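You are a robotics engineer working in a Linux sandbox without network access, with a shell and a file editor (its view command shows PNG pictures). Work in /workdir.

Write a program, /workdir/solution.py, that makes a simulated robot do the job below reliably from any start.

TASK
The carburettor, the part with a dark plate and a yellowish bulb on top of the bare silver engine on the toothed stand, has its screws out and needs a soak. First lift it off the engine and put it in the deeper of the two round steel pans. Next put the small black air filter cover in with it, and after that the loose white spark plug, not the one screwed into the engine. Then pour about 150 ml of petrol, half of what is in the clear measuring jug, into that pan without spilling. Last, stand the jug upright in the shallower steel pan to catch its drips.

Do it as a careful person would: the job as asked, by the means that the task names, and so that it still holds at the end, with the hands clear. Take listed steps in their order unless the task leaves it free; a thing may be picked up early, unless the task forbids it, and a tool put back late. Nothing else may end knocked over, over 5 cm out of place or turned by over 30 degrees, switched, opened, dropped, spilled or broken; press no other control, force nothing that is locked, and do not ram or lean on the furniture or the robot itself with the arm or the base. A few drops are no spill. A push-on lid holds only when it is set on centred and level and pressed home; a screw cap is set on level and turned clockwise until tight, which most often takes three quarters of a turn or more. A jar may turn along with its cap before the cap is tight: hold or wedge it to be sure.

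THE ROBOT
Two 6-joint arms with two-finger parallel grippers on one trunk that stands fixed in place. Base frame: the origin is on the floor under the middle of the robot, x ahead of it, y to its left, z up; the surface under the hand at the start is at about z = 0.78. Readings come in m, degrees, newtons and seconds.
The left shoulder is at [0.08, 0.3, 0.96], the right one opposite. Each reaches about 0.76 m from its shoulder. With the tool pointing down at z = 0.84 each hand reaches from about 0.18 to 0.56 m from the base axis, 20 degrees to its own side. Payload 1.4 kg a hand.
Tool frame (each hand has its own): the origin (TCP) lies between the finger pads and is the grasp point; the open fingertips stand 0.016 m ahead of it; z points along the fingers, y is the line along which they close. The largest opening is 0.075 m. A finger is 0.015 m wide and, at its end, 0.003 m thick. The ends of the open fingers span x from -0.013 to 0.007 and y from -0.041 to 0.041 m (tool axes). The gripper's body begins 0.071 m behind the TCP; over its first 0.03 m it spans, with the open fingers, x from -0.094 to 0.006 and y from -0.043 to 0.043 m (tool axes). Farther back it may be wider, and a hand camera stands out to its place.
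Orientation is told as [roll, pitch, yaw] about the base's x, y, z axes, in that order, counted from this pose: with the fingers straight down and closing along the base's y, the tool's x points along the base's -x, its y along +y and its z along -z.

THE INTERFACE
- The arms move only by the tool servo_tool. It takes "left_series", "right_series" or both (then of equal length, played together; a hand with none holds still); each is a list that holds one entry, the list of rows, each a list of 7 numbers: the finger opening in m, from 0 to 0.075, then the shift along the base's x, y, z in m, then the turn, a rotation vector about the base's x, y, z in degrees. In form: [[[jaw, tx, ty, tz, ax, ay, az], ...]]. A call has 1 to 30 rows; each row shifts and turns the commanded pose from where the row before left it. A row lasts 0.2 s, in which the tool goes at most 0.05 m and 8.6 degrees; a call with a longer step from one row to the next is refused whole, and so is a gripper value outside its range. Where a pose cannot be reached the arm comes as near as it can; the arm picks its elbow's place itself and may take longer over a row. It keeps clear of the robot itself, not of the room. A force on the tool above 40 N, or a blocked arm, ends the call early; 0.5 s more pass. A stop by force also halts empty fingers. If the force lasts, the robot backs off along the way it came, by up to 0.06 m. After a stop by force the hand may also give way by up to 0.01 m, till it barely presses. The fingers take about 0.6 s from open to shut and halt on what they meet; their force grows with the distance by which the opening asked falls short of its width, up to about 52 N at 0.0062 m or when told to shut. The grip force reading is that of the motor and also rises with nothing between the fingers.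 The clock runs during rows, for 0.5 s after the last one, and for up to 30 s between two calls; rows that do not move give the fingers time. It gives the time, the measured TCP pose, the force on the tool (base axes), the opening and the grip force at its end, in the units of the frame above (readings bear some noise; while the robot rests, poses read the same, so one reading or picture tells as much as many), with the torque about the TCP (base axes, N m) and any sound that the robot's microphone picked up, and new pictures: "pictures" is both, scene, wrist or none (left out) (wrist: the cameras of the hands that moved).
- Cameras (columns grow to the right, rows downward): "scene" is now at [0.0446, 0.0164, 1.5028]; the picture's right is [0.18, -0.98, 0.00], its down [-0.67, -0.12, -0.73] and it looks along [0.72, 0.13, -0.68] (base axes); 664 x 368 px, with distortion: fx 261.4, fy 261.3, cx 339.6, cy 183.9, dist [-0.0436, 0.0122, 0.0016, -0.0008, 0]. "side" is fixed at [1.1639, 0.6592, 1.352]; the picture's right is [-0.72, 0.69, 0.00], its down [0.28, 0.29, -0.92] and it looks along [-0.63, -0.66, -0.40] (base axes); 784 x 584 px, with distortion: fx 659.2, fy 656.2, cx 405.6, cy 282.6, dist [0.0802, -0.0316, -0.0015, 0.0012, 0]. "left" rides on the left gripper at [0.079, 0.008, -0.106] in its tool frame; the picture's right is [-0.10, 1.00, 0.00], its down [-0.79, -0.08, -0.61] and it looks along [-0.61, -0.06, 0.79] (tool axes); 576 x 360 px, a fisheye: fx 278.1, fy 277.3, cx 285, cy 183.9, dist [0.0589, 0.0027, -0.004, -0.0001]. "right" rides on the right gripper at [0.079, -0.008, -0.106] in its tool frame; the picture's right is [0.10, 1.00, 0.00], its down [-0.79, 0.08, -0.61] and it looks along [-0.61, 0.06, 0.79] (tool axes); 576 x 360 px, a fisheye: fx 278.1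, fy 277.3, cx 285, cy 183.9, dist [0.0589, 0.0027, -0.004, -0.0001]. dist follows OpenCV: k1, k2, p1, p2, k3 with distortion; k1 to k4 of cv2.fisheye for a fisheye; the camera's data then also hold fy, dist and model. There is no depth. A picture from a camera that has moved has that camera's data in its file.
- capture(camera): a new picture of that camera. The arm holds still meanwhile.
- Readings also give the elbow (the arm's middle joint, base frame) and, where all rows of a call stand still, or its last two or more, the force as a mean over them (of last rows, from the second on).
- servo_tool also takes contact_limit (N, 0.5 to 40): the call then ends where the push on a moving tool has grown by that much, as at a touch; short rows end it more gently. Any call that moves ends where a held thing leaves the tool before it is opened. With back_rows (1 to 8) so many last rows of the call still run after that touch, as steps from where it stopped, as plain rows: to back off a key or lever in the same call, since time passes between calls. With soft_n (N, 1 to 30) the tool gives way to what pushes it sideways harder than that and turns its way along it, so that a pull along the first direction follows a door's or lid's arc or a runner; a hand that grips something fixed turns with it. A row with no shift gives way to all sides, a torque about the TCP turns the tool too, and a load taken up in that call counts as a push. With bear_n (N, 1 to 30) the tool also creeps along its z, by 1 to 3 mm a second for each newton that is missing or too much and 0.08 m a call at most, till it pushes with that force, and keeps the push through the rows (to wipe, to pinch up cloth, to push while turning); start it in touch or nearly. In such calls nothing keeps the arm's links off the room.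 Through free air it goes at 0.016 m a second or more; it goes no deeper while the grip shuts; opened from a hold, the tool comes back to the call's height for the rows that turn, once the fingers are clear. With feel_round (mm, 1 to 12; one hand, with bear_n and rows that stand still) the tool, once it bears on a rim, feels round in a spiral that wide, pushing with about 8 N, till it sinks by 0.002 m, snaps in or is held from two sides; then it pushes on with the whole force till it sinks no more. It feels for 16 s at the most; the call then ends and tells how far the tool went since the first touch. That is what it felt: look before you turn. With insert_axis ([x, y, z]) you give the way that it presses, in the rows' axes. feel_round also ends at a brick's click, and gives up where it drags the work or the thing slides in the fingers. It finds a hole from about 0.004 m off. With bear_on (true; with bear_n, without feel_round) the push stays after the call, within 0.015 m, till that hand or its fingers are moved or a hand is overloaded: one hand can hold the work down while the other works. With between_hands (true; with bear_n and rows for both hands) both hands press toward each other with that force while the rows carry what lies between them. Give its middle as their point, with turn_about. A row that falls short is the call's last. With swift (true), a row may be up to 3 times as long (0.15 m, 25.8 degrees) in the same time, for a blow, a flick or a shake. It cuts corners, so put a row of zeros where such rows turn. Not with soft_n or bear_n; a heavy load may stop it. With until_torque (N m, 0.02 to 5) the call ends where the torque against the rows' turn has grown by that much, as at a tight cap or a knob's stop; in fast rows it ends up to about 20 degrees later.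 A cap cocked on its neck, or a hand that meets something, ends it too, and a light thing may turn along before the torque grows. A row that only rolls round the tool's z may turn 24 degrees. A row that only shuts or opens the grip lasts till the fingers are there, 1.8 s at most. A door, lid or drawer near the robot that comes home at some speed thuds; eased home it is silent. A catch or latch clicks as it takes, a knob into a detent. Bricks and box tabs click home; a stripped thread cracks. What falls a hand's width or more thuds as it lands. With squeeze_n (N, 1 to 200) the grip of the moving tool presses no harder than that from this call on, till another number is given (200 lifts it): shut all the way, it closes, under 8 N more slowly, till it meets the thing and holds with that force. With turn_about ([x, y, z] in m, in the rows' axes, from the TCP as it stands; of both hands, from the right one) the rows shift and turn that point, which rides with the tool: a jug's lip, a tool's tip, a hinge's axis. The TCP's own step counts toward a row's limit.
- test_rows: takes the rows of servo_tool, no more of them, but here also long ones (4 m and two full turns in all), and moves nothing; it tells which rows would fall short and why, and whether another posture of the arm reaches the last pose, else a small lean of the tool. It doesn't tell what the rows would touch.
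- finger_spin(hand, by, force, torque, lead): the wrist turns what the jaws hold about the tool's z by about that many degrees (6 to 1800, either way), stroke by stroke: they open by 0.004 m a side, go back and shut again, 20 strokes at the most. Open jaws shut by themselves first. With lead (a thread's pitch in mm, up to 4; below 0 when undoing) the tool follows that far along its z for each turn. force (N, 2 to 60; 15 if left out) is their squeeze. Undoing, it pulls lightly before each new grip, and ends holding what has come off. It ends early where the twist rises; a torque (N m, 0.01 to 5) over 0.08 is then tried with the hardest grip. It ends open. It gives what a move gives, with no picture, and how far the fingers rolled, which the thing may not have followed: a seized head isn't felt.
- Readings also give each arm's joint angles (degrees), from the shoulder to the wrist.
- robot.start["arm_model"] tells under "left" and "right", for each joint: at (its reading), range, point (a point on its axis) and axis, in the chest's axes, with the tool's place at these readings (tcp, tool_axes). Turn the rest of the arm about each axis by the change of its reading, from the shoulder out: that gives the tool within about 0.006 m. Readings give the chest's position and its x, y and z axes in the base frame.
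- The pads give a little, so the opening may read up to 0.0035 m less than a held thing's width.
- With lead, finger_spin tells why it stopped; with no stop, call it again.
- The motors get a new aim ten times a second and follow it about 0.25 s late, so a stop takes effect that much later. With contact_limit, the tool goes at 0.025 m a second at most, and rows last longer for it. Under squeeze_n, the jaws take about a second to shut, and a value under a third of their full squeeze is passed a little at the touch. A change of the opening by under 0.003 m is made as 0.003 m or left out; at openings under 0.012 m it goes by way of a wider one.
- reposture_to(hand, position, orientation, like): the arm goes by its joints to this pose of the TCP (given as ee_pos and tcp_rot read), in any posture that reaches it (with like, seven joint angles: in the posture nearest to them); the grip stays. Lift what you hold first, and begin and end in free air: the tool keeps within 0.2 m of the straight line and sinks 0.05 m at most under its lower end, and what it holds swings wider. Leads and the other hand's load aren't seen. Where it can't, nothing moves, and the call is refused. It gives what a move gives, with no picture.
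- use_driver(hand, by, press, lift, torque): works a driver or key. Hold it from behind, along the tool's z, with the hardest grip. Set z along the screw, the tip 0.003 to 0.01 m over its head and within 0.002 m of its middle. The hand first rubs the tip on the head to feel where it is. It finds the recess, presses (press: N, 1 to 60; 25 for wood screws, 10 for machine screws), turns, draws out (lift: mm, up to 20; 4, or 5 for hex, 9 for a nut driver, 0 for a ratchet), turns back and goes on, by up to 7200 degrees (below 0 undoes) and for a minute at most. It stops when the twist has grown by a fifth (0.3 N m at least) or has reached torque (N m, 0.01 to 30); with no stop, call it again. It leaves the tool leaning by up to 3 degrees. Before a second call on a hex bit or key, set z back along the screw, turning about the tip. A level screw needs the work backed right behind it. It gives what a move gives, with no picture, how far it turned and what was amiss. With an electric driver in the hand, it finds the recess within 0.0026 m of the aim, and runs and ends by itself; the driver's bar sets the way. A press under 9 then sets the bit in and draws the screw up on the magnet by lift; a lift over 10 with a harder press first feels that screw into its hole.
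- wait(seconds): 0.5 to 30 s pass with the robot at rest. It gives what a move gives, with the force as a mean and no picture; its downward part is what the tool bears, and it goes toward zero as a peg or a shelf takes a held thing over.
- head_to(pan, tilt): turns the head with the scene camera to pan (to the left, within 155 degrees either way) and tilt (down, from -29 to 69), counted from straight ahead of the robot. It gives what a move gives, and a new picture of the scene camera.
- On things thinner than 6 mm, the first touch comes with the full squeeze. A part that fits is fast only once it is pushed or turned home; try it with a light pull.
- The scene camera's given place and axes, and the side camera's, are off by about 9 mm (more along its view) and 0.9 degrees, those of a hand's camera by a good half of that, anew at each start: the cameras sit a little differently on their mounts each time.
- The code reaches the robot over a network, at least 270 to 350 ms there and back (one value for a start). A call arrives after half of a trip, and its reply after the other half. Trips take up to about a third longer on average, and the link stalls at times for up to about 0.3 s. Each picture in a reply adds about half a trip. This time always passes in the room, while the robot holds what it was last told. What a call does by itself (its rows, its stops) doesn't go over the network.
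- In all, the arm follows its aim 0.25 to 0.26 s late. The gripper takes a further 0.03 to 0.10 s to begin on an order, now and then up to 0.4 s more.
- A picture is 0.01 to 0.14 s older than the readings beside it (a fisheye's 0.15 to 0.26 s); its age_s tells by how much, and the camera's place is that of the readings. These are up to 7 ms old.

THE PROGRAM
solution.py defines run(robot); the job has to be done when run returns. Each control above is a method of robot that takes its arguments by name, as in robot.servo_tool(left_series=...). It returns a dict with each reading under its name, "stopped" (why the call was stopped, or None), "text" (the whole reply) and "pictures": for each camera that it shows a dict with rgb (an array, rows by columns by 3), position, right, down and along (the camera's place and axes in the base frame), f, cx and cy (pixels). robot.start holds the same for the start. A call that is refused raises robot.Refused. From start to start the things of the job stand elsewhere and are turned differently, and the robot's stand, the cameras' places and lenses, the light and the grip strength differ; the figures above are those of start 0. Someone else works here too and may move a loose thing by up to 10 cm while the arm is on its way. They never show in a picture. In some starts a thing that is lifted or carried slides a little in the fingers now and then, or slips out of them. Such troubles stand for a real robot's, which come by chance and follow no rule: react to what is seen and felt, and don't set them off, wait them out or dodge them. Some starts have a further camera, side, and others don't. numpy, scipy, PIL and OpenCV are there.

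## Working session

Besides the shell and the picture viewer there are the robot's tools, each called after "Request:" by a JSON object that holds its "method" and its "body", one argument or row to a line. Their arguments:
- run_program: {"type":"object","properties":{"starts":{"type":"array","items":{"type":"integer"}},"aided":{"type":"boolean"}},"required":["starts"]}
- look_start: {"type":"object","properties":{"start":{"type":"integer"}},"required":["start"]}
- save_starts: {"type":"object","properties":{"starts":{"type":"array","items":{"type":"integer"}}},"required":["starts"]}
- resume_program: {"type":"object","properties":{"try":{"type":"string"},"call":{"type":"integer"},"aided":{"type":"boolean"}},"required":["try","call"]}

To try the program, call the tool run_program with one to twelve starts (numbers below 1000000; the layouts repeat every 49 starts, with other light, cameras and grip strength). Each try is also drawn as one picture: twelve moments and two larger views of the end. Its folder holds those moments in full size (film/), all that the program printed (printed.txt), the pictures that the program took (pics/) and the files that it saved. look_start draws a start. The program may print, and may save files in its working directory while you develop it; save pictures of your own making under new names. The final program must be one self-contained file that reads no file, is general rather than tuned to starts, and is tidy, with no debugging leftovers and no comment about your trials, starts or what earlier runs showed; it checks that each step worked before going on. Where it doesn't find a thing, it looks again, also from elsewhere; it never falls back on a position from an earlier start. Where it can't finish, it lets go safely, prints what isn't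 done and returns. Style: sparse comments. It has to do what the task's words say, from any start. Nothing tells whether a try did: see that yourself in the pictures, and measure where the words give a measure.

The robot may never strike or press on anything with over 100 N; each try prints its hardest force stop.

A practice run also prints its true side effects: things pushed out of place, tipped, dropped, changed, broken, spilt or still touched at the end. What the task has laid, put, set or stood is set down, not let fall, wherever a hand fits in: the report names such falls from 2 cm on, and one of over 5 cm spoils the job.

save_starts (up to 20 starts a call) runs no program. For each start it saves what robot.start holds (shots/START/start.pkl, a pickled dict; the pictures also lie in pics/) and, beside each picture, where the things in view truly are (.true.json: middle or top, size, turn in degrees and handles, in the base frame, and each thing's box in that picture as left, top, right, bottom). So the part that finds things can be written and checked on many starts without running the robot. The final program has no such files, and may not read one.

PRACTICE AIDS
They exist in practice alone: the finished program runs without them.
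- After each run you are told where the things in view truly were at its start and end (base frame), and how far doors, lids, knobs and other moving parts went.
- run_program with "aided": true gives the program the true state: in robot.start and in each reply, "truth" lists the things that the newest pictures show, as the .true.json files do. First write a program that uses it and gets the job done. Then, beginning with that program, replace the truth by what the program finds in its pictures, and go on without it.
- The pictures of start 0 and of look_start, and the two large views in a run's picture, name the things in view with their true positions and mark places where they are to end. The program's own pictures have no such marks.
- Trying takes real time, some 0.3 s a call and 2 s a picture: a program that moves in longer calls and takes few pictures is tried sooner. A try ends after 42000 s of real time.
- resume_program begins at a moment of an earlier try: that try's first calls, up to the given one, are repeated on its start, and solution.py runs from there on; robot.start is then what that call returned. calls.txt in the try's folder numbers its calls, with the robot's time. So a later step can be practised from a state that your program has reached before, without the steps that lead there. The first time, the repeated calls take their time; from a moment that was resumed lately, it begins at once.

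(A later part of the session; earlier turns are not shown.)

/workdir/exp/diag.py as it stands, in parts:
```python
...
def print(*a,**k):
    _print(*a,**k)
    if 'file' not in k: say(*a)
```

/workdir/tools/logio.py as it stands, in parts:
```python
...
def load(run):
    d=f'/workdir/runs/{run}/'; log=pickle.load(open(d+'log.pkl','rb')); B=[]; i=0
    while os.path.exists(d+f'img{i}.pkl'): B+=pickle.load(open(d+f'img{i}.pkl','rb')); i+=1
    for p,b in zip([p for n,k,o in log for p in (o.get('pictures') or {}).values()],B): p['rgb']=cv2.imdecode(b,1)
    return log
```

Request:
{"method": "run_program", "body": {
  "starts": [50,52,53,56,57,60,73,76,80,81],
  "aided": true
}}

```text
start 50: the program ran to its end; ended at 3107 s after 462 calls; force stops 0; side effects: none; picture: runs/020_start50/film.png
truly, at the start (base frame, m): carburettor middle [0.462, 0.124, 1.049], turned -125.0 degrees; steel wash tin middle [0.325, -0.183, 0.809], turned -19.0 degrees; air filter cover middle [0.42, 0.426, 0.793], turned 168.0 degrees; new spark plug middle [0.3, 0.234, 0.789], turned -90.0 degrees; measuring jug middle [0.501, -0.484, 0.852], turned -32.0 degrees; screw dish middle [0.71, -0.244, 0.801], turned 180.0 degrees; sprocket engine stand middle [0.457, 0.115, 0.85], turned -90.0 degrees; starter cup middle [0.441, 0.137, 0.982], turned to 0.0 degrees (shut 0.0, open 360.0); bare engine middle [0.456, 0.13, 0.985], turned -125.0 degrees; stop switch wire middle [0.539, 0.187, 0.992]; choke lever middle [0.433, 0.148, 1.059], turned to 0.0 degrees (shut 0.0, open 40.0); intake block middle [0.467, 0.109, 1.021], turned -125.0 degrees; primer bulb middle [0.449, 0.083, 1.046], slid to -0.0 (shut 0.0, open 0.006); spark plug middle [0.521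, 0.063, 0.97], turned -125.0 degrees; throttle lever middle [0.481, 0.088, 1.046], turned to -0.0 degrees (shut 0.0, open 60.0); oily cotton rag middle [0.562, -0.688, 0.794]
truly, at the end (base frame, m): carburettor middle [0.532, 0.074, 0.798], turned 102.0 degrees; steel wash tin middle [0.325, -0.183, 0.809], turned -19.0 degrees; air filter cover middle [0.42, 0.426, 0.793], turned 168.0 degrees; new spark plug middle [0.3, 0.234, 0.789], turned -90.0 degrees; measuring jug middle [0.501, -0.484, 0.852], turned -32.0 degrees; screw dish middle [0.71, -0.244, 0.801], turned 180.0 degrees
truly, parts that move: starter cup turns from 0 (shut) to 360 (open) degrees: 0 at the start, 0 to 0 on the way, 0 at the end; choke lever turns from 0 (shut) to 40 (open) degrees: 0 at the start, 0 to 0.1 on the way, 0.1 at the end; primer bulb slides from 0 (shut) to 6 (open) mm: -0 at the start, -0 to -0 on the way, -0 at the end; throttle lever turns from 0 (shut) to 60 (open) degrees: -0 at the start, -0 to -0 on the way, -0 at the end; toolbox hasp turns from 186 (shut) to 0 (open) degrees: -0 at the start, -0 to -0 on the way, -0 at the end; toolbox lid turns from 0 (shut) to 180 (open) degrees: 180 at the start, 180 to 180 on the way, 180 at the end
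{'only': 'parts', 'carb': 16, 'cover': 14, 'plug': 14}
Trouble: DEV DROP
Trouble: it slipped out of the fingers
Trouble: the carburettor is nowhere to be seen
Trouble: the carburettor is nowhere to be seen
Trouble: the carburettor is nowhere to be seen
Trouble: the carburettor is nowhere to be seen
Not done (the carburettor is nowhere to be seen): put the carburettor in the deep pan; put the air filter cover in the deep pan; put the spark plug in the deep pan; pour the petrol; stand the jug in the shallow pan
cpu 1903 real 5043

start 52: the program ran to its end; ended at 1134 s after 377 calls; force stops 0; side effects: none; picture: runs/020_start52/film.png
truly, at the start (base frame, m): carburettor middle [0.462, 0.174, 1.049], turned -125.0 degrees; steel wash tin middle [0.396, -0.132, 0.809], turned -92.0 degrees; air filter cover middle [0.48, 0.4, 0.793], turned -167.0 degrees; new spark plug middle [0.3, 0.284, 0.789], turned -90.0 degrees; measuring jug middle [0.498, -0.431, 0.852], turned -179.0 degrees; screw dish middle [0.643, -0.201, 0.801], turned 56.0 degrees; sprocket engine stand middle [0.457, 0.165, 0.85], turned -90.0 degrees; starter cup middle [0.441, 0.187, 0.982], turned to 0.0 degrees (shut 0.0, open 360.0); bare engine middle [0.456, 0.18, 0.985], turned -125.0 degrees; choke lever middle [0.433, 0.198, 1.059], turned to 0.0 degrees (shut 0.0, open 40.0); intake block middle [0.467, 0.159, 1.021], turned -125.0 degrees; stop switch wire middle [0.539, 0.237, 0.992]; primer bulb middle [0.449, 0.133, 1.046], slid to -0.0 (shut 0.0, open 0.006); throttle lever middle [0.481, 0.138, 1.046], turned to -0.0 degrees (shut 0.0, open 60.0); spark plug middle [0.521, 0.113, 0.97], turned -125.0 degrees; oily cotton rag middle [0.562, -0.638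, 0.794]
truly, at the end (base frame, m): carburettor middle [0.401, -0.142, 0.802], turned -81.0 degrees; steel wash tin middle [0.397, -0.135, 0.809], turned -91.0 degrees; air filter cover middle [0.406, -0.159, 0.82], turned -160.0 degrees; new spark plug middle [0.39, -0.097, 0.793], turned 88.0 degrees; measuring jug middle [0.498, -0.431, 0.852], turned -179.0 degrees; screw dish middle [0.645, -0.204, 0.801], turned 56.0 degrees; starter cup middle [0.441, 0.187, 0.982], turned to 0.0 degrees (shut 0.0, open 360.0); bare engine middle [0.456, 0.18, 0.985], turned -125.0 degrees
truly, parts that move: starter cup turns from 0 (shut) to 360 (open) degrees: 0 at the start, 0 to 0 on the way, 0 at the end; choke lever turns from 0 (shut) to 40 (open) degrees: 0 at the start, 0 to 0 on the way, 0 at the end; primer bulb slides from 0 (shut) to 6 (open) mm: -0 at the start, -0 to -0 on the way, -0 at the end; throttle lever turns from 0 (shut) to 60 (open) degrees: -0 at the start, -0 to -0 on the way, -0 at the end; toolbox hasp turns from 186 (shut) to 0 (open) degrees: -0 at the start, -0 to -0 on the way, -0 at the end
{'only': 'parts', 'carb': 19, 'cover': 26, 'plug': 5}
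Trouble: DEV DROP
Trouble: DEV DROP
Trouble: DEV DROP
Done; poured about 0 of 0 ml.
cpu 298 real 1803

start 53: the program ran to its end; ended at 1154 s after 345 calls; force stops 0; side effects: carburettor was dropped, not set down; carburettor was let fall 20 cm into its place; picture: runs/020_start53/film.png
truly, at the start (base frame, m): carburettor middle [0.462, 0.124, 1.049], turned -125.0 degrees; steel wash tin middle [0.406, -0.114, 0.809], turned -11.0 degrees; air filter cover middle [0.425, 0.358, 0.793], turned 0.0 degrees; new spark plug middle [0.3, 0.234, 0.789], turned -90.0 degrees; measuring jug middle [0.379, -0.366, 0.852], turned -175.0 degrees; screw dish middle [0.634, -0.237, 0.801], turned -42.0 degrees; sprocket engine stand middle [0.457, 0.115, 0.85], turned -90.0 degrees; starter cup middle [0.441, 0.137, 0.982], turned to 0.0 degrees (shut 0.0, open 360.0); bare engine middle [0.456, 0.13, 0.985], turned -125.0 degrees; stop switch wire middle [0.539, 0.187, 0.992]; choke lever middle [0.433, 0.148, 1.059], turned to 0.0 degrees (shut 0.0, open 40.0); intake block middle [0.467, 0.109, 1.021], turned -125.0 degrees; primer bulb middle [0.449, 0.083, 1.046], slid to -0.0 (shut 0.0, open 0.006); spark plug middle [0.521, 0.063, 0.97], turned -125.0 degrees; throttle lever middle [0.481, 0.088, 1.046], turned to -0.0 degrees (shut 0.0, open 60.0); oily cotton rag middle [0.562, -0.688, 0.794]
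truly, at the end (base frame, m): carburettor middle [0.4, -0.129, 0.802], turned -124.0 degrees; steel wash tin middle [0.408, -0.112, 0.809], turned 14.0 degrees; air filter cover middle [0.389, -0.134, 0.834], turned 35.0 degrees; new spark plug middle [0.442, -0.089, 0.793], turned -106.0 degrees; measuring jug middle [0.379, -0.366, 0.852], turned -175.0 degrees; screw dish middle [0.634, -0.237, 0.801], turned -42.0 degrees
truly, parts that move: starter cup turns from 0 (shut) to 360 (open) degrees: 0 at the start, 0 to 0 on the way, 0 at the end; choke lever turns from 0 (shut) to 40 (open) degrees: 0 at the start, 0 to 0 on the way, 0 at the end; primer bulb slides from 0 (shut) to 6 (open) mm: -0 at the start, -0 to -0 on the way, -0 at the end; throttle lever turns from 0 (shut) to 60 (open) degrees: -0 at the start, -0 to -0 on the way, -0 at the end; toolbox hasp turns from 186 (shut) to 0 (open) degrees: -0 at the start, -0 to -0 on the way, -0 at the end
{'only': 'parts', 'carb': 23, 'cover': 38, 'plug': 24}
Trouble: DEV DROP
Trouble: DEV DROP
Trouble: the fingers have no proper hold
Trouble: DEV DROP
Done; poured about 0 of 0 ml.
cpu 345 real 1916

start 56: the program ran to its end; ended at 995 s after 226 calls; force stops 0; side effects: carburettor is still touched; choke is still touched; carburettor was dropped, not set down; carburettor was let fall 12 cm into its place; picture: runs/020_start56/film.png
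truly, at the start (base frame, m): carburettor middle [0.462, 0.124, 1.049], turned -125.0 degrees; steel wash tin middle [0.45, -0.125, 0.809], turned -122.0 degrees; air filter cover middle [0.447, 0.375, 0.793], turned -149.0 degrees; new spark plug middle [0.3, 0.234, 0.789], turned -90.0 degrees; measuring jug middle [0.471, -0.358, 0.852], turned 113.0 degrees; screw dish middle [0.68, -0.25, 0.801], turned -6.0 degrees; sprocket engine stand middle [0.457, 0.115, 0.85], turned -90.0 degrees; starter cup middle [0.441, 0.137, 0.982], turned to 0.0 degrees (shut 0.0, open 360.0); bare engine middle [0.456, 0.13, 0.985], turned -125.0 degrees; stop switch wire middle [0.539, 0.187, 0.992]; choke lever middle [0.433, 0.148, 1.059], turned to 0.0 degrees (shut 0.0, open 40.0); intake block middle [0.467, 0.109, 1.021], turned -125.0 degrees; primer bulb middle [0.449, 0.083, 1.046], slid to -0.0 (shut 0.0, open 0.006); spark plug middle [0.521, 0.063, 0.97], turned -125.0 degrees; throttle lever middle [0.481, 0.088, 1.046], turned to -0.0 degrees (shut 0.0, open 60.0)
truly, at the end (base frame, m): carburettor middle [0.211, -0.065, 0.796], turned -47.0 degrees; steel wash tin middle [0.45, -0.125, 0.809], turned -122.0 degrees; air filter cover middle [0.447, 0.375, 0.793], turned -149.0 degrees; new spark plug middle [0.3, 0.234, 0.789], turned -90.0 degrees; measuring jug middle [0.471, -0.358, 0.852], turned 113.0 degrees; screw dish middle [0.68, -0.25, 0.801], turned -6.0 degrees; choke lever middle [0.18, -0.077, 0.816], turned to 0.6 degrees (shut 0.0, open 40.0); primer bulb middle [0.245, -0.088, 0.806], slid to -0.0 (shut 0.0, open 0.006); intake block middle [0.467, 0.109, 1.021], turned -125.0 degrees; starter cup middle [0.441, 0.137, 0.982], turned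 to 0.0 degrees (shut 0.0, open 360.0); throttle lever middle [0.251, -0.06, 0.788], turned to -0.0 degrees (shut 0.0, open 60.0); bare engine middle [0.456, 0.13, 0.985], turned -125.0 degrees; spark plug middle [0.521, 0.063, 0.97], turned -125.0 degrees; sprocket engine stand middle [0.457, 0.115, 0.85], turned -90.0 degrees; stop switch wire middle [0.539, 0.187, 0.992]
truly, parts that move: starter cup turns from 0 (shut) to 360 (open) degrees: 0 at the start, 0 to 0 on the way, 0 at the end; choke lever turns from 0 (shut) to 40 (open) degrees: 0 at the start, 0 to 0.6 on the way, 0.6 at the end; primer bulb slides from 0 (shut) to 6 (open) mm: -0 at the start, -0 to -0 on the way, -0 at the end; throttle lever turns from 0 (shut) to 60 (open) degrees: -0 at the start, -0 to -0 on the way, -0 at the end; toolbox hasp turns from 186 (shut) to 0 (open) degrees: -0 at the start, -0 to -0 on the way, -0 at the end; toolbox lid turns from 0 (shut) to 180 (open) degrees: 180 at the start, 180 to 180 on the way, 180 at the end
{'only': 'parts', 'carb': 28, 'cover': 5, 'plug': 34}
Trouble: DEV DROP
Trouble: no free way for the arm
Trouble: no free way for the arm
Trouble: no free way for the arm
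Trouble: no free way for the arm
Trouble: no free way for the arm
Not done (no free way for the arm): put the carburettor in the deep pan; put the air filter cover in the deep pan; put the spark plug in the deep pan; pour the petrol; stand the jug in the shallow pan
Trouble: no free way for the arm
Trouble: no free way for the arm
Trouble: no free way for the arm
cpu 433 real 1997

start 57: the program ran to its end; ended at 1131 s after 368 calls; force stops 0; side effects: none; picture: runs/020_start57/film.png
truly, at the start (base frame, m): carburettor middle [0.512, 0.174, 1.049], turned -125.0 degrees; steel wash tin middle [0.42, -0.087, 0.809], turned -116.0 degrees; air filter cover middle [0.55, 0.378, 0.793], turned -173.0 degrees; new spark plug middle [0.35, 0.284, 0.789], turned -90.0 degrees; measuring jug middle [0.554, -0.404, 0.852], turned 26.0 degrees; screw dish middle [0.675, -0.128, 0.801], turned -138.0 degrees; starter cup middle [0.491, 0.187, 0.982], turned to 0.0 degrees (shut 0.0, open 360.0); sprocket engine stand middle [0.507, 0.165, 0.85], turned -90.0 degrees; bare engine middle [0.506, 0.18, 0.985], turned -125.0 degrees; choke lever middle [0.483, 0.198, 1.059], turned to 0.0 degrees (shut 0.0, open 40.0); intake block middle [0.517, 0.159, 1.021], turned -125.0 degrees; primer bulb middle [0.499, 0.133, 1.046], slid to -0.0 (shut 0.0, open 0.006); stop switch wire middle [0.589, 0.237, 0.992]; throttle lever middle [0.531, 0.138, 1.046], turned to -0.0 degrees (shut 0.0, open 60.0); spark plug middle [0.571, 0.113, 0.97], turned -125.0 degrees; oily cotton rag middle [0.612, -0.638, 0.794]
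truly, at the end (base frame, m): carburettor middle [0.415, -0.112, 0.802], turned 79.0 degrees; steel wash tin middle [0.422, -0.116, 0.809], turned -118.0 degrees; air filter cover middle [0.435, -0.122, 0.818], turned -89.0 degrees; new spark plug middle [0.436, -0.158, 0.792], turned -129.0 degrees; measuring jug middle [0.554, -0.404, 0.852], turned 26.0 degrees; screw dish middle [0.675, -0.128, 0.801], turned -138.0 degrees
truly, parts that move: starter cup turns from 0 (shut) to 360 (open) degrees: 0 at the start, 0 to 0 on the way, 0 at the end; choke lever turns from 0 (shut) to 40 (open) degrees: 0 at the start, 0 to 0 on the way, 0 at the end; primer bulb slides from 0 (shut) to 6 (open) mm: -0 at the start, -0 to -0 on the way, -0 at the end; throttle lever turns from 0 (shut) to 60 (open) degrees: -0 at the start, -0 to -0 on the way, -0 at the end; toolbox hasp turns from 186 (shut) to 0 (open) degrees: -0 at the start, -0 to -0 on the way, -0 at the end
{'only': 'parts', 'carb': 14, 'cover': 20, 'plug': 19}
Trouble: DEV DROP
Trouble: DEV DROP
Trouble: DEV DROP
Done; poured about 0 of 0 ml.
cpu 325 real 1900

start 60: the program ran to its end; ended at 2071 s after 532 calls; force stops 0; side effects: none; picture: runs/020_start60/film.png
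truly, at the start (base frame, m): carburettor middle [0.512, 0.174, 1.049], turned -125.0 degrees; steel wash tin middle [0.411, -0.13, 0.809], turned 134.0 degrees; air filter cover middle [0.518, 0.405, 0.793], turned 162.0 degrees; new spark plug middle [0.35, 0.284, 0.789], turned -90.0 degrees; measuring jug middle [0.478, -0.408, 0.852], turned 1.0 degrees; screw dish middle [0.728, -0.109, 0.801], turned -175.0 degrees; starter cup middle [0.491, 0.187, 0.982], turned to 0.0 degrees (shut 0.0, open 360.0); sprocket engine stand middle [0.507, 0.165, 0.85], turned -90.0 degrees; bare engine middle [0.506, 0.18, 0.985], turned -125.0 degrees; choke lever middle [0.483, 0.198, 1.059], turned to 0.0 degrees (shut 0.0, open 40.0); intake block middle [0.517, 0.159, 1.021], turned -125.0 degrees; primer bulb middle [0.499, 0.133, 1.046], slid to -0.0 (shut 0.0, open 0.006); stop switch wire middle [0.589, 0.237, 0.992]; throttle lever middle [0.531, 0.138, 1.046], turned to -0.0 degrees (shut 0.0, open 60.0); spark plug middle [0.571, 0.113, 0.97], turned -125.0 degrees
truly, at the end (base frame, m): carburettor middle [0.413, -0.122, 0.802], turned 11.0 degrees; steel wash tin middle [0.411, -0.13, 0.809], turned 134.0 degrees; air filter cover middle [0.411, -0.129, 0.82], turned 11.0 degrees; new spark plug middle [0.364, -0.149, 0.792], turned 67.0 degrees; measuring jug middle [0.478, -0.408, 0.852], turned 1.0 degrees; screw dish middle [0.735, -0.111, 0.801], turned -176.0 degrees
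truly, parts that move: starter cup turns from 0 (shut) to 360 (open) degrees: 0 at the start, 0 to 0 on the way, 0 at the end; choke lever turns from 0 (shut) to 40 (open) degrees: 0 at the start, 0 to 8.9 on the way, 8.9 at the end; primer bulb slides from 0 (shut) to 6 (open) mm: -0 at the start, -0 to -0 on the way, -0 at the end; throttle lever turns from 0 (shut) to 60 (open) degrees: -0 at the start, -0 to -0 on the way, -0 at the end; toolbox hasp turns from 186 (shut) to 0 (open) degrees: -0 at the start, -0 to -0 on the way, -0 at the end; toolbox lid turns from 0 (shut) to 180 (open) degrees: 180 at the start, 180 to 180 on the way, 180 at the end
{'only': 'parts', 'carb': 17, 'cover': 32, 'plug': 12}
Trouble: DEV DROP
Trouble: the fingers have no proper hold
Trouble: no way to grip the carburettor
Trouble: DEV DROP
Trouble: DEV DROP
Done; poured about 0 of 0 ml.
cpu 822 real 3219

start 73: the program ran to its end; ended at 1090 s after 355 calls; force stops 0; side effects: none; picture: runs/020_start73/film.png
truly, at the start (base frame, m): carburettor middle [0.462, 0.174, 1.049], turned -125.0 degrees; steel wash tin middle [0.329, -0.184, 0.809], turned 25.0 degrees; air filter cover middle [0.382, 0.419, 0.793], turned 38.0 degrees; new spark plug middle [0.3, 0.284, 0.789], turned -90.0 degrees; measuring jug middle [0.503, -0.44, 0.852], turned -135.0 degrees; screw dish middle [0.662, -0.112, 0.801], turned 114.0 degrees; sprocket engine stand middle [0.457, 0.165, 0.85], turned -90.0 degrees; starter cup middle [0.441, 0.187, 0.982], turned to 0.0 degrees (shut 0.0, open 360.0); bare engine middle [0.456, 0.18, 0.985], turned -125.0 degrees; choke lever middle [0.433, 0.198, 1.059], turned to 0.0 degrees (shut 0.0, open 40.0); intake block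 middle [0.467, 0.159, 1.021], turned -125.0 degrees; stop switch wire middle [0.539, 0.237, 0.992]; primer bulb middle [0.449, 0.133, 1.046], slid to -0.0 (shut 0.0, open 0.006); throttle lever middle [0.481, 0.138, 1.046], turned to -0.0 degrees (shut 0.0, open 60.0); spark plug middle [0.521, 0.113, 0.97], turned -125.0 degrees; oily cotton rag middle [0.562, -0.638, 0.794]
truly, at the end (base frame, m): carburettor middle [0.329, -0.183, 0.802], turned -172.0 degrees; steel wash tin middle [0.331, -0.183, 0.809], turned 26.0 degrees; air filter cover middle [0.319, -0.18, 0.834], turned 130.0 degrees; new spark plug middle [0.371, -0.207, 0.793], turned -5.0 degrees; measuring jug middle [0.503, -0.44, 0.852], turned -135.0 degrees; screw dish middle [0.666, -0.115, 0.801], turned 113.0 degrees; throttle lever middle [0.316, -0.223, 0.799], turned to -0.0 degrees (shut 0.0, open 60.0); primer bulb middle [0.291, -0.202, 0.799], slid to -0.0 (shut 0.0, open 0.006); starter cup middle [0.441, 0.187, 0.982], turned to 0.0 degrees (shut 0.0, open 360.0); bare engine middle [0.455, 0.18, 0.985], turned -125.0 degrees; choke lever middle [0.327, -0.146, 0.812], turned to 0.0 degrees (shut 0.0, open 40.0)
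truly, parts that move: starter cup turns from 0 (shut) to 360 (open) degrees: 0 at the start, 0 to 0 on the way, 0 at the end; choke lever turns from 0 (shut) to 40 (open) degrees: 0 at the start, 0 to 0 on the way, 0 at the end; primer bulb slides from 0 (shut) to 6 (open) mm: -0 at the start, -0 to -0 on the way, -0 at the end; throttle lever turns from 0 (shut) to 60 (open) degrees: -0 at the start, -0 to -0 on the way, -0 at the end; toolbox hasp turns from 186 (shut) to 0 (open) degrees: -0 at the start, -0 to -0 on the way, -0 at the end
{'only': 'parts', 'carb': 21, 'cover': 44, 'plug': 16}
Trouble: DEV DROP
Trouble: DEV DROP
Trouble: DEV DROP
Done; poured about 0 of 0 ml.
cpu 284 real 1809

start 76: the program ran to its end; ended at 1041 s after 349 calls; force stops 0; side effects: none; picture: runs/020_start76/film.png
truly, at the start (base frame, m): carburettor middle [0.562, 0.174, 1.049], turned -125.0 degrees; steel wash tin middle [0.445, -0.08, 0.809], turned -163.0 degrees; air filter cover middle [0.517, 0.374, 0.793], turned 95.0 degrees; new spark plug middle [0.4, 0.284, 0.789], turned -90.0 degrees; measuring jug middle [0.55, -0.387, 0.852], turned 91.0 degrees; screw dish middle [0.737, -0.303, 0.801], turned 67.0 degrees; sprocket engine stand middle [0.557, 0.165, 0.85], turned -90.0 degrees; starter cup middle [0.541, 0.187, 0.982], turned to 0.0 degrees (shut 0.0, open 360.0); bare engine middle [0.556, 0.18, 0.985], turned -125.0 degrees; choke lever middle [0.533, 0.198, 1.059], turned to 0.0 degrees (shut 0.0, open 40.0); intake block middle [0.567, 0.159, 1.021], turned -125.0 degrees; stop switch wire middle [0.639, 0.237, 0.992]; primer bulb middle [0.549, 0.133, 1.046], slid to -0.0 (shut 0.0, open 0.006); throttle lever middle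 [0.581, 0.138, 1.046], turned to -0.0 degrees (shut 0.0, open 60.0); spark plug middle [0.621, 0.113, 0.97], turned -125.0 degrees; oily cotton rag middle [0.662, -0.638, 0.794]
truly, at the end (base frame, m): carburettor middle [0.562, 0.174, 1.049], turned -125.0 degrees; steel wash tin middle [0.445, -0.08, 0.809], turned -163.0 degrees; air filter cover middle [0.517, 0.374, 0.793], turned 95.0 degrees; new spark plug middle [0.4, 0.284, 0.789], turned -90.0 degrees; measuring jug middle [0.75, -0.411, 0.866], turned -84.0 degrees; screw dish middle [0.751, -0.397, 0.801], turned 69.0 degrees
truly, parts that move: starter cup turns from 0 (shut) to 360 (open) degrees: 0 at the start, 0 to 0 on the way, 0 at the end; choke lever turns from 0 (shut) to 40 (open) degrees: 0 at the start, 0 to 0 on the way, 0 at the end; primer bulb slides from 0 (shut) to 6 (open) mm: -0 at the start, -0 to -0 on the way, -0 at the end; throttle lever turns from 0 (shut) to 60 (open) degrees: -0 at the start, -0 to -0 on the way, -0 at the end
{'only': 'jug', 'rim': 14, 'handle': 12}
Trouble: DEV DROP
Trouble: DEV DROP
Done; poured about 153 of 302 ml.
cpu 260 real 1808

start 80: the program ran to its end; ended at 602 s after 229 calls; force stops 0; side effects: spilled 5 ml or g; something was spilt; picture: runs/020_start80/film.png
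truly, at the start (base frame, m): carburettor middle [0.512, 0.124, 1.049], turned -125.0 degrees; steel wash tin middle [0.384, -0.171, 0.809], turned -117.0 degrees; air filter cover middle [0.412, 0.383, 0.793], turned -27.0 degrees; new spark plug middle [0.35, 0.234, 0.789], turned -90.0 degrees; measuring jug middle [0.388, -0.438, 0.852], turned -41.0 degrees; screw dish middle [0.715, -0.31, 0.801], turned -46.0 degrees; starter cup middle [0.491, 0.137, 0.982], turned to 0.0 degrees (shut 0.0, open 360.0); sprocket engine stand middle [0.507, 0.115, 0.85], turned -90.0 degrees; bare engine middle [0.506, 0.13, 0.985], turned -125.0 degrees; choke lever middle [0.483, 0.148, 1.059], turned to 0.0 degrees (shut 0.0, open 40.0); stop switch wire middle [0.589, 0.187, 0.992]; intake block middle [0.517, 0.109, 1.021], turned -125.0 degrees; primer bulb middle [0.499, 0.083, 1.046], slid to -0.0 (shut 0.0, open 0.006); throttle lever middle [0.531, 0.088, 1.046], turned to -0.0 degrees (shut 0.0, open 60.0); spark plug middle [0.571, 0.063, 0.97], turned -125.0 degrees
truly, at the end (base frame, m): carburettor middle [0.512, 0.124, 1.049], turned -125.0 degrees; steel wash tin middle [0.384, -0.171, 0.809], turned -117.0 degrees; air filter cover middle [0.412, 0.383, 0.793], turned -27.0 degrees; new spark plug middle [0.35, 0.234, 0.789], turned -90.0 degrees; measuring jug middle [0.722, -0.324, 0.866], turned -79.0 degrees; screw dish middle [0.72, -0.308, 0.801], turned -46.0 degrees
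truly, parts that move: starter cup turns from 0 (shut) to 360 (open) degrees: 0 at the start, 0 to 0 on the way, 0 at the end; choke lever turns from 0 (shut) to 40 (open) degrees: 0 at the start, 0 to 0 on the way, 0 at the end; primer bulb slides from 0 (shut) to 6 (open) mm: -0 at the start, -0 to -0 on the way, -0 at the end; throttle lever turns from 0 (shut) to 60 (open) degrees: -0 at the start, -0 to -0 on the way, -0 at the end; toolbox hasp turns from 186 (shut) to 0 (open) degrees: -0 at the start, -0 to -0 on the way, -0 at the end
{'only': 'jug', 'rim': 3, 'after': 8}
Trouble: DEV DROP
Trouble: DEV DROP
Done; poured about 149 of 302 ml.
cpu 144 real 1623

start 81: the program ran to its end; ended at 1108 s after 330 calls; force stops 0; side effects: jug was dropped, not set down; picture: runs/020_start81/film.png
truly, at the start (base frame, m): carburettor middle [0.562, 0.124, 1.049], turned -125.0 degrees; steel wash tin middle [0.466, -0.132, 0.809], turned 49.0 degrees; air filter cover middle [0.516, 0.382, 0.793], turned -118.0 degrees; new spark plug middle [0.4, 0.234, 0.789], turned -90.0 degrees; measuring jug middle [0.437, -0.445, 0.852], turned 174.0 degrees; screw dish middle [0.741, -0.157, 0.801], turned 179.0 degrees; starter cup middle [0.541, 0.137, 0.982], turned to 0.0 degrees (shut 0.0, open 360.0); sprocket engine stand middle [0.557, 0.115, 0.85], turned -90.0 degrees; bare engine middle [0.556, 0.13, 0.985], turned -125.0 degrees; choke lever middle [0.533, 0.148, 1.059], turned to 0.0 degrees (shut 0.0, open 40.0); intake block middle [0.567, 0.109, 1.021], turned -125.0 degrees; stop switch wire middle [0.639, 0.187, 0.992]; primer bulb middle [0.549, 0.083, 1.046], slid to -0.0 (shut 0.0, open 0.006); throttle lever middle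 [0.581, 0.088, 1.046], turned to -0.0 degrees (shut 0.0, open 60.0); spark plug middle [0.621, 0.063, 0.97], turned -125.0 degrees
truly, at the end (base frame, m): carburettor middle [0.562, 0.124, 1.049], turned -125.0 degrees; steel wash tin middle [0.466, -0.132, 0.809], turned 49.0 degrees; air filter cover middle [0.516, 0.382, 0.793], turned -118.0 degrees; new spark plug middle [0.4, 0.234, 0.789], turned -90.0 degrees; measuring jug middle [0.758, -0.158, 0.866], turned -56.0 degrees; screw dish middle [0.744, -0.155, 0.801], turned -179.0 degrees
truly, parts that move: starter cup turns from 0 (shut) to 360 (open) degrees: 0 at the start, 0 to 0 on the way, 0 at the end; choke lever turns from 0 (shut) to 40 (open) degrees: 0 at the start, 0 to 0 on the way, 0 at the end; primer bulb slides from 0 (shut) to 6 (open) mm: -0 at the start, -0 to -0 on the way, -0 at the end; throttle lever turns from 0 (shut) to 60 (open) degrees: -0 at the start, -0 to -0 on the way, -0 at the end
{'only': 'jug', 'handle': 4, 'after': 18}
Trouble: DEV DROP
Trouble: DEV DROP
Trouble: no way to turn the jug
Trouble: no way to turn the jug
Trouble: no way to turn the jug
Not done (no way to turn the jug): stand the jug in the shallow pan
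cpu 274 real 3764
```

```bash
cd /workdir; for s in 50 56 60 57; do echo == $s; grep -vE "identify tin|track tin" runs/020_start$s/diag.txt | sed -E 's/ guess err/ G/; s/ err / /g' | cut -c1-135 | sed -n '6,23p'; done
```

```text
== 50
[76] dropping carb [0.403 0.048 1.113]
[77] Trouble: DEV DROP
[79] Trouble: it slipped out of the fingers
[102] identify carb 3 0.05 632,-12,47 yaw 148 tilt 126/0 G -106,44,244 yaw -54 tilt 0/0 31s
[111] identify carb 3 0.02 648,-12,46 yaw 152 tilt 144/0 G -106,44,244 yaw -54 tilt 0/0 32s
[118] identify carb 3 0.05 278,584,3 yaw 157 tilt 176/0 G 2,72,134 yaw -54 tilt 0/0 29s
[121] identify carb 1 -0.03 158,60,5 yaw 35 tilt 49/0 G 142,67,12 yaw -75 tilt 55/0 14s
[130] identify carb 3 0.08 640,-14,44 yaw 146 tilt 130/0 G -87,10,247 yaw 36 tilt 49/0 29s
[137] identify carb 3 0.09 632,-11,47 yaw 142 tilt 130/0 G -134,-7,295 yaw -44 tilt 90/0 32s
[144] identify carb 3 -0.02 21,-13,154 yaw -57 tilt 55/0 G 4,21,134 yaw 48 tilt 180/0 23s
[154] identify carb 3 0.04 622,-8,51 yaw 148 tilt 132/0 G -80,9,244 yaw 48 tilt 180/0 27s
[163] identify carb 3 0.04 21,-7,17 yaw -137 tilt 154/0 G -216,-297,33 yaw -97 tilt 102/0 28s
[168] identify carb 1 0.00 113,26,36 yaw -71 tilt 94/0 G 123,36,1 yaw -48 tilt 180/0 11s
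[168] Trouble: the carburettor is nowhere to be seen
[190] identify carb 3 0.01 -121,40,241 yaw 129 tilt 89/0 G -106,44,244 yaw -54 tilt 0/0 28s
[199] identify carb 3 0.03 -119,39,239 yaw 130 tilt 89/0 G -106,44,244 yaw -54 tilt 0/0 32s
[204] identify carb 2 -0.01 746,-66,36 yaw -9 tilt 68/0 G 97,142,12 yaw 21 tilt 55/0 11s
[210] identify carb 3 0.04 644,-14,44 yaw 146 tilt 121/0 G 2,72,134 yaw -54 tilt 0/0 23s
== 56
[80] dropping carb [0.345 0.014 0.967]
[81] Trouble: DEV DROP
[107] identify carb 3 0.21 -4,-12,17 yaw 9 tilt 33/33 G 6,5,1 yaw -25 tilt 0/33 22s
[117] identify carb 3 0.18 -5,-12,15 yaw 8 tilt 28/33 G 4,9,3 yaw -1 tilt 23/33 24s
[124] identify carb 2 0.06 421,675,18 yaw -158 tilt 67/33 G 415,293,13 yaw 170 tilt 55/33 14s
[130] identify carb 3 -0.02 348,146,165 yaw -16 tilt 89/33 G 343,178,154 yaw -41 tilt 82/33 30s
[136] Trouble: no free way for the arm
[143] Trouble: no free way for the arm
[169] identify carb 3 0.21 -4,-12,17 yaw 11 tilt 34/33 G 3,9,3 yaw -1 tilt 23/33 26s
[179] identify carb 3 0.23 -5,-11,16 yaw 11 tilt 32/33 G 3,9,3 yaw -1 tilt 23/33 22s
[184] identify carb 1 0.08 1104,34,22 yaw -109 tilt 162/33 G 463,202,14 yaw 74 tilt 55/33 12s
[191] identify carb 3 -0.03 331,156,160 yaw -27 tilt 90/33 G 342,178,155 yaw -41 tilt 82/33 28s
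[197] Trouble: no free way for the arm
[204] Trouble: no free way for the arm
[211] Trouble: no free way for the arm
[211] Not done (no free way for the arm): put the carburettor in the deep pan; put the air filter cover in the deep pan; put the spark 
[216] Trouble: no free way for the arm
[221] Trouble: no free way for the arm
== 60
[75] dropping carb [0.501 0.106 1.098]
[76] Trouble: DEV DROP
[100] identify carb 3 0.12 602,217,34 yaw -172 tilt 135/163 G -86,297,234 yaw 145 tilt 49/163 28s
[100] identify carb 0 0.11 596,179,28 yaw -60 tilt 95/163 G 602,217,34 yaw -172 tilt 135/163 6s
[109] identify carb 3 0.08 605,217,36 yaw -179 tilt 152/163 G -110,287,257 yaw 145 tilt 49/163 31s
[115] identify carb 2 0.02 96,428,5 yaw -73 tilt 88/163 G 80,395,-1 yaw 58 tilt 55/163 15s
[122] identify carb 3 0.24 -0,5,-0 yaw 2 tilt 163/163 G -13,297,124 yaw -17 tilt 0/163 28s
[131] identify carb 3 0.23 0,2,-2 yaw 1 tilt 164/163 G -0,5,-0 yaw 2 tilt 163/163 22s
[136] track carb False was 0,2,-2 yaw 1 tilt 164/163 now 1,2,-3 yaw 1 tilt 164/163 2s
[142] track carb False was 1,2,-3 yaw 1 tilt 164/163 now 1,1,-4 yaw -0 tilt 165/163 2s
[165] Trouble: the fingers have no proper hold
[190] identify carb 3 0.21 7,-2,-12 yaw -3 tilt 180/164 G -19,17,-11 yaw -69 tilt 23/164 26s
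[200] identify carb 3 0.21 3,3,-3 yaw -1 tilt 166/164 G -19,17,-11 yaw -69 tilt 23/164 20s
[206] identify carb 3 0.20 6,-2,-11 yaw -4 tilt 176/164 G 49,-25,-12 yaw -87 tilt 180/164 22s
[212] identify carb 3 0.18 3,3,-3 yaw -1 tilt 166/164 G 6,-2,-11 yaw -4 tilt 176/164 20s
[218] identify carb 3 0.20 6,-2,-12 yaw -3 tilt 178/164 G -95,16,-1 yaw 30 tilt 55/164 23s
[224] identify carb 3 0.19 3,3,-3 yaw 0 tilt 166/164 G 6,-2,-12 yaw -3 tilt 178/164 18s
[224] Trouble: no way to grip the carburettor
== 57
[79] dropping carb [0.458 0.14  1.113]
[80] Trouble: DEV DROP
[105] identify carb 3 0.49 -3,-4,3 yaw -1 tilt 177/180 G 88,-323,16 yaw -155 tilt 82/180 21s
[114] identify carb 3 0.31 -3,-3,2 yaw -1 tilt 178/180 G -3,-4,3 yaw -1 tilt 177/180 25s
[119] track carb False was -3,-3,2 yaw -1 tilt 178/180 now -5,-2,1 yaw 3 tilt 178/180 2s
[124] track carb False was -5,-2,1 yaw 3 tilt 178/180 now -4,-2,1 yaw 2 tilt 178/180 2s
[147] in_hand carb was -10,6,1 yaw 1 tilt 175/178 now -6,1,0 yaw 3 tilt 175/178 w 0.0479 1s
[154] in_hand carb was 2,10,2 yaw 3 tilt 179/178 now -0,7,1 yaw 1 tilt 177/178 w 0.0478 1s
[161] release carb [-10.  11.  24.]
[166] after carb 2 0.21 was -0,6,4 yaw 1 tilt 180/180 now 1,3,-1 yaw -2 tilt 176/180
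[167] identify carb 2 0.15 1,3,-1 yaw -2 tilt 175/180 G -0,6,4 yaw 1 tilt 180/180 22s
[178] identify cover 3 0.57 1,1,0 yaw -1 tilt 0/0 G -2,1,0 yaw 5 tilt 0/0 2s
[183] track cover False was 1,1,0 yaw -1 tilt 0/0 now 1,-1,-0 yaw 0 tilt 0/0 2s
[189] track cover False was 1,-1,-0 yaw 0 tilt 0/0 now 1,-0,-0 yaw 0 tilt 0/0 2s
[198] in_hand cover was -4,11,-1 yaw 1 tilt 3/2 now 1,2,-0 yaw 0 tilt 3/2 w 0.0348 1s
[199] dropping cover [0.518 0.378 0.852]
[200] Trouble: DEV DROP
[224] identify cover 3 0.58 0,1,0 yaw -1 tilt 0/0 G -10,-7,0 yaw 175 tilt 180/0 10s
```

```bash
cd /workdir && python - <<'EOF'
import pickle,numpy as np
np.set_printoptions(suppress=True,linewidth=200)
log=pickle.load(open('runs/020_start56/log.pkl','rb'))
for i in list(range(124,150))+list(range(190,200))+[224,225,226]:
    n,k,o=log[i]; h='left' if 'left_series' in k else 'right' if 'right_series' in k else None
    if h:
        r=np.array(k[h+'_series'][0])
        print(i,h,len(r),(r[:,1:4].sum(0)*1e3).round(),r[:,4:].sum(0).round(),o[h+'_ee_pos'],o[h+'_joint angles'],[ (x+': '+str(o[x]))[:230] for x in o if 'reach' in x])
EOF
```

```text
125 left 14 [-24.  18.  39.] [-12. -20. -48.] [0.4458, 0.2616, 1.0667] [-4.6, 6.5, 0.0, 83.9, 60.7, 54.5, -49.8] []
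127 left 22 [ -31. -105.   46.] [ 4. 10. 35.] [0.4149, 0.1554, 1.1211] [22.9, 11.0, 0.0, 62.5, 73.3, 92.3, 2.7] []
129 left 30 [-116. -120.  -64.] [ -4. -23.  34.] [0.2975, 0.0357, 1.0546] [64.7, 4.3, 0.0, 90.9, 67.7, 140.5, 74.3] []
131 right 2 [0. 0. 0.] [0. 0. 0.] [0.1914, -0.5071, 1.0227] [-58.6, -2.7, 0.0, 96.6, 78.3, 88.6, 0.1] []
132 right 30 [131. 235. -49.] [ 5. 10. 50.] [0.3212, -0.275, 0.9748] [2.9, 10.7, 0.0, 94.9, 78.3, 89.2, 12.3] []
133 right 25 [-122.  206.  -45.] [-6.  7. 42.] [0.2447, -0.1068, 0.9396] [42.5, 19.0, 0.0, 94.5, 77.8, 89.3, 20.4] ['right hand out of reach, approached as far as the arm can: row 21 (row 21: the arm would meet the other arm; short by 0.01 m and 2.0 degrees)']
134 right 7 [-44.  40. -11.] [-2.  1. 11.] [0.2447, -0.1068, 0.9396] [42.5, 19.0, 0.0, 94.5, 77.8, 89.3, 20.4] ['right hand out of reach, approached as far as the arm can: row 1 (row 1: the arm would meet the other arm; short by 0.008 m and 1.0 degrees)']
135 right 7 [-44.  40. -11.] [-2.  1. 11.] [0.2447, -0.1068, 0.9396] [42.5, 19.0, 0.0, 94.5, 77.8, 89.3, 20.4] ['right hand out of reach, approached as far as the arm can: row 1 (row 1: the arm would meet the other arm; short by 0.008 m and 1.0 degrees)']
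136 right 7 [-44.  40. -11.] [-2.  1. 11.] [0.2447, -0.1068, 0.9396] [42.5, 19.0, 0.0, 94.5, 77.8, 89.3, 20.4] ['right hand out of reach, approached as far as the arm can: row 1 (row 1: the arm would meet the other arm; short by 0.008 m and 1.0 degrees)']
138 left 12 [-0.  0. 60.] [0. 0. 0.] [0.2966, 0.0358, 1.1117] [64.7, 7.9, 0.0, 73.2, 81.9, 140.5, 74.3] []
139 right 8 [ 5.  5. 39.] [-0.  0. -0.] [0.2445, -0.0955, 0.976] [44.3, 19.9, 0.0, 85.0, 86.3, 89.3, 20.5] []
140 left 30 [ 61. 297. -47.] [ 2. 27. 28.] [0.3238, 0.0714, 1.1104] [57.1, 6.9, 0.0, 74.0, 81.3, 138.4, 69.7] ['left hand out of reach, approached as far as the arm can: row 5 (row 5: the arm would meet the other arm; short by 0.01 m and 1.0 degrees)']
141 left 30 [ 24. 293. -47.] [-2. 26. 26.] [0.3239, 0.0714, 1.1104] [57.0, 6.9, 0.0, 74.0, 81.3, 138.4, 69.7] ['left hand out of reach, approached as far as the arm can: row 1 (row 1: the arm would meet the other arm; short by 0.011 m and 1.0 degrees)']
142 left 30 [ 24. 294. -47.] [-2. 26. 26.] [0.3239, 0.0714, 1.1104] [57.0, 6.9, 0.0, 74.0, 81.3, 138.4, 69.7] ['left hand out of reach, approached as far as the arm can: row 1 (row 1: the arm would meet the other arm; short by 0.011 m and 1.0 degrees)']
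143 left 30 [ 24. 294. -47.] [-2. 26. 26.] [0.3239, 0.0714, 1.1104] [57.0, 6.9, 0.0, 74.0, 81.3, 138.4, 69.7] ['left hand out of reach, approached as far as the arm can: row 1 (row 1: the arm would meet the other arm; short by 0.011 m and 1.0 degrees)']
145 left 4 [-0.  0. 20.] [0. 0. 0.] [0.3253, 0.0764, 1.1255] [56.3, 9.2, 0.0, 67.3, 86.9, 138.2, 69.6] []
146 left 30 [ 22. 290. -54.] [-3. 25. 26.] [0.3486, 0.3651, 1.0699] [-3.7, 2.6, 0.0, 81.8, 81.4, 114.3, 33.8] []
147 left 29 [-173.  161.  -39.] [-15.   0.  20.] [0.1744, 0.5269, 1.0323] [-62.2, -4.8, 0.0, 96.4, 75.8, 91.2, -1.2] []
148 right 30 [  64. -274.   32.] [  4. -10. -50.] [0.3085, -0.3683, 1.0088] [-16.8, 6.8, 0.0, 90.9, 82.5, 90.2, 8.8] []
149 right 20 [-119. -139.   18.] [ -5.  -6. -33.] [0.1894, -0.5077, 1.0261] [-58.3, -2.1, 0.0, 95.3, 79.6, 89.9, 0.6] []
190 left 1 [-5. -6. -6.] [ 0. -1. -0.] [0.2977, 0.0367, 1.0643] [65.3, 4.6, 0.0, 88.9, 69.9, 142.5, 75.4] []
192 right 2 [0. 0. 0.] [0. 0. 0.] [0.1898, -0.5058, 1.0237] [-58.8, -3.1, 0.0, 96.8, 78.5, 88.4, -0.4] []
193 right 30 [126. 240. -52.] [ 5.  7. 53.] [0.3158, -0.2688, 0.9749] [3.9, 6.1, 0.0, 99.4, 74.4, 87.8, 9.6] []
194 right 23 [-115.  187.  -41.] [-3.  6. 41.] [0.2397, -0.1111, 0.9422] [42.1, 11.9, 0.0, 101.2, 71.9, 87.4, 16.2] ['right hand out of reach, approached as far as the arm can: row 20 (row 20: the arm would meet the other arm; short by 0.01 m and 2.0 degrees)']
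195 right 6 [-40.  32. -12.] [-1.  1. 10.] [0.2398, -0.1111, 0.9422] [42.1, 11.9, 0.0, 101.3, 71.9, 87.5, 16.2] ['right hand out of reach, approached as far as the arm can: row 1 (row 1: the arm would meet the other arm; short by 0.008 m and 2.0 degrees)']
196 right 6 [-40.  32. -12.] [-1.  1. 10.] [0.2398, -0.1111, 0.9422] [42.1, 11.9, 0.0, 101.3, 71.9, 87.5, 16.2] ['right hand out of reach, approached as far as the arm can: row 1 (row 1: the arm would meet the other arm; short by 0.008 m and 2.0 degrees)']
197 right 6 [-40.  32. -12.] [-1.  1. 10.] [0.2398, -0.1111, 0.9422] [42.1, 11.9, 0.0, 101.3, 71.9, 87.5, 16.2] ['right hand out of reach, approached as far as the arm can: row 1 (row 1: the arm would meet the other arm; short by 0.009 m and 2.0 degrees)']
199 left 12 [ 0. -0. 60.] [-0. -0.  0.] [0.2974, 0.0378, 1.1224] [65.3, 8.2, 0.0, 71.0, 83.8, 142.5, 75.1] []
224 left 30 [ 48. 295. -63.] [ 2. 28. 27.] [0.3121, 0.0476, 1.143] [62.0, 9.3, 0.0, 64.9, 85.8, 141.5, 72.2] ['left hand out of reach, approached as far as the arm can: row 1 (row 1: the arm would meet the other arm; short by 0.011 m and 2.0 degrees)']
225 left 30 [ 48. 295. -63.] [ 2. 28. 27.] [0.3121, 0.0476, 1.143] [62.0, 9.3, 0.0, 64.9, 85.8, 141.5, 72.2] ['left hand out of reach, approached as far as the arm can: row 1 (row 1: the arm would meet the other arm; short by 0.012 m and 2.0 degrees)']
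226 left 30 [ 48. 295. -63.] [ 2. 28. 27.] [0.3121, 0.0476, 1.143] [62.0, 9.3, 0.0, 64.9, 85.8, 141.5, 72.2] ['left hand out of reach, approached as far as the arm can: row 1 (row 1: the arm would meet the other arm; short by 0.012 m and 2.0 degrees)']
```

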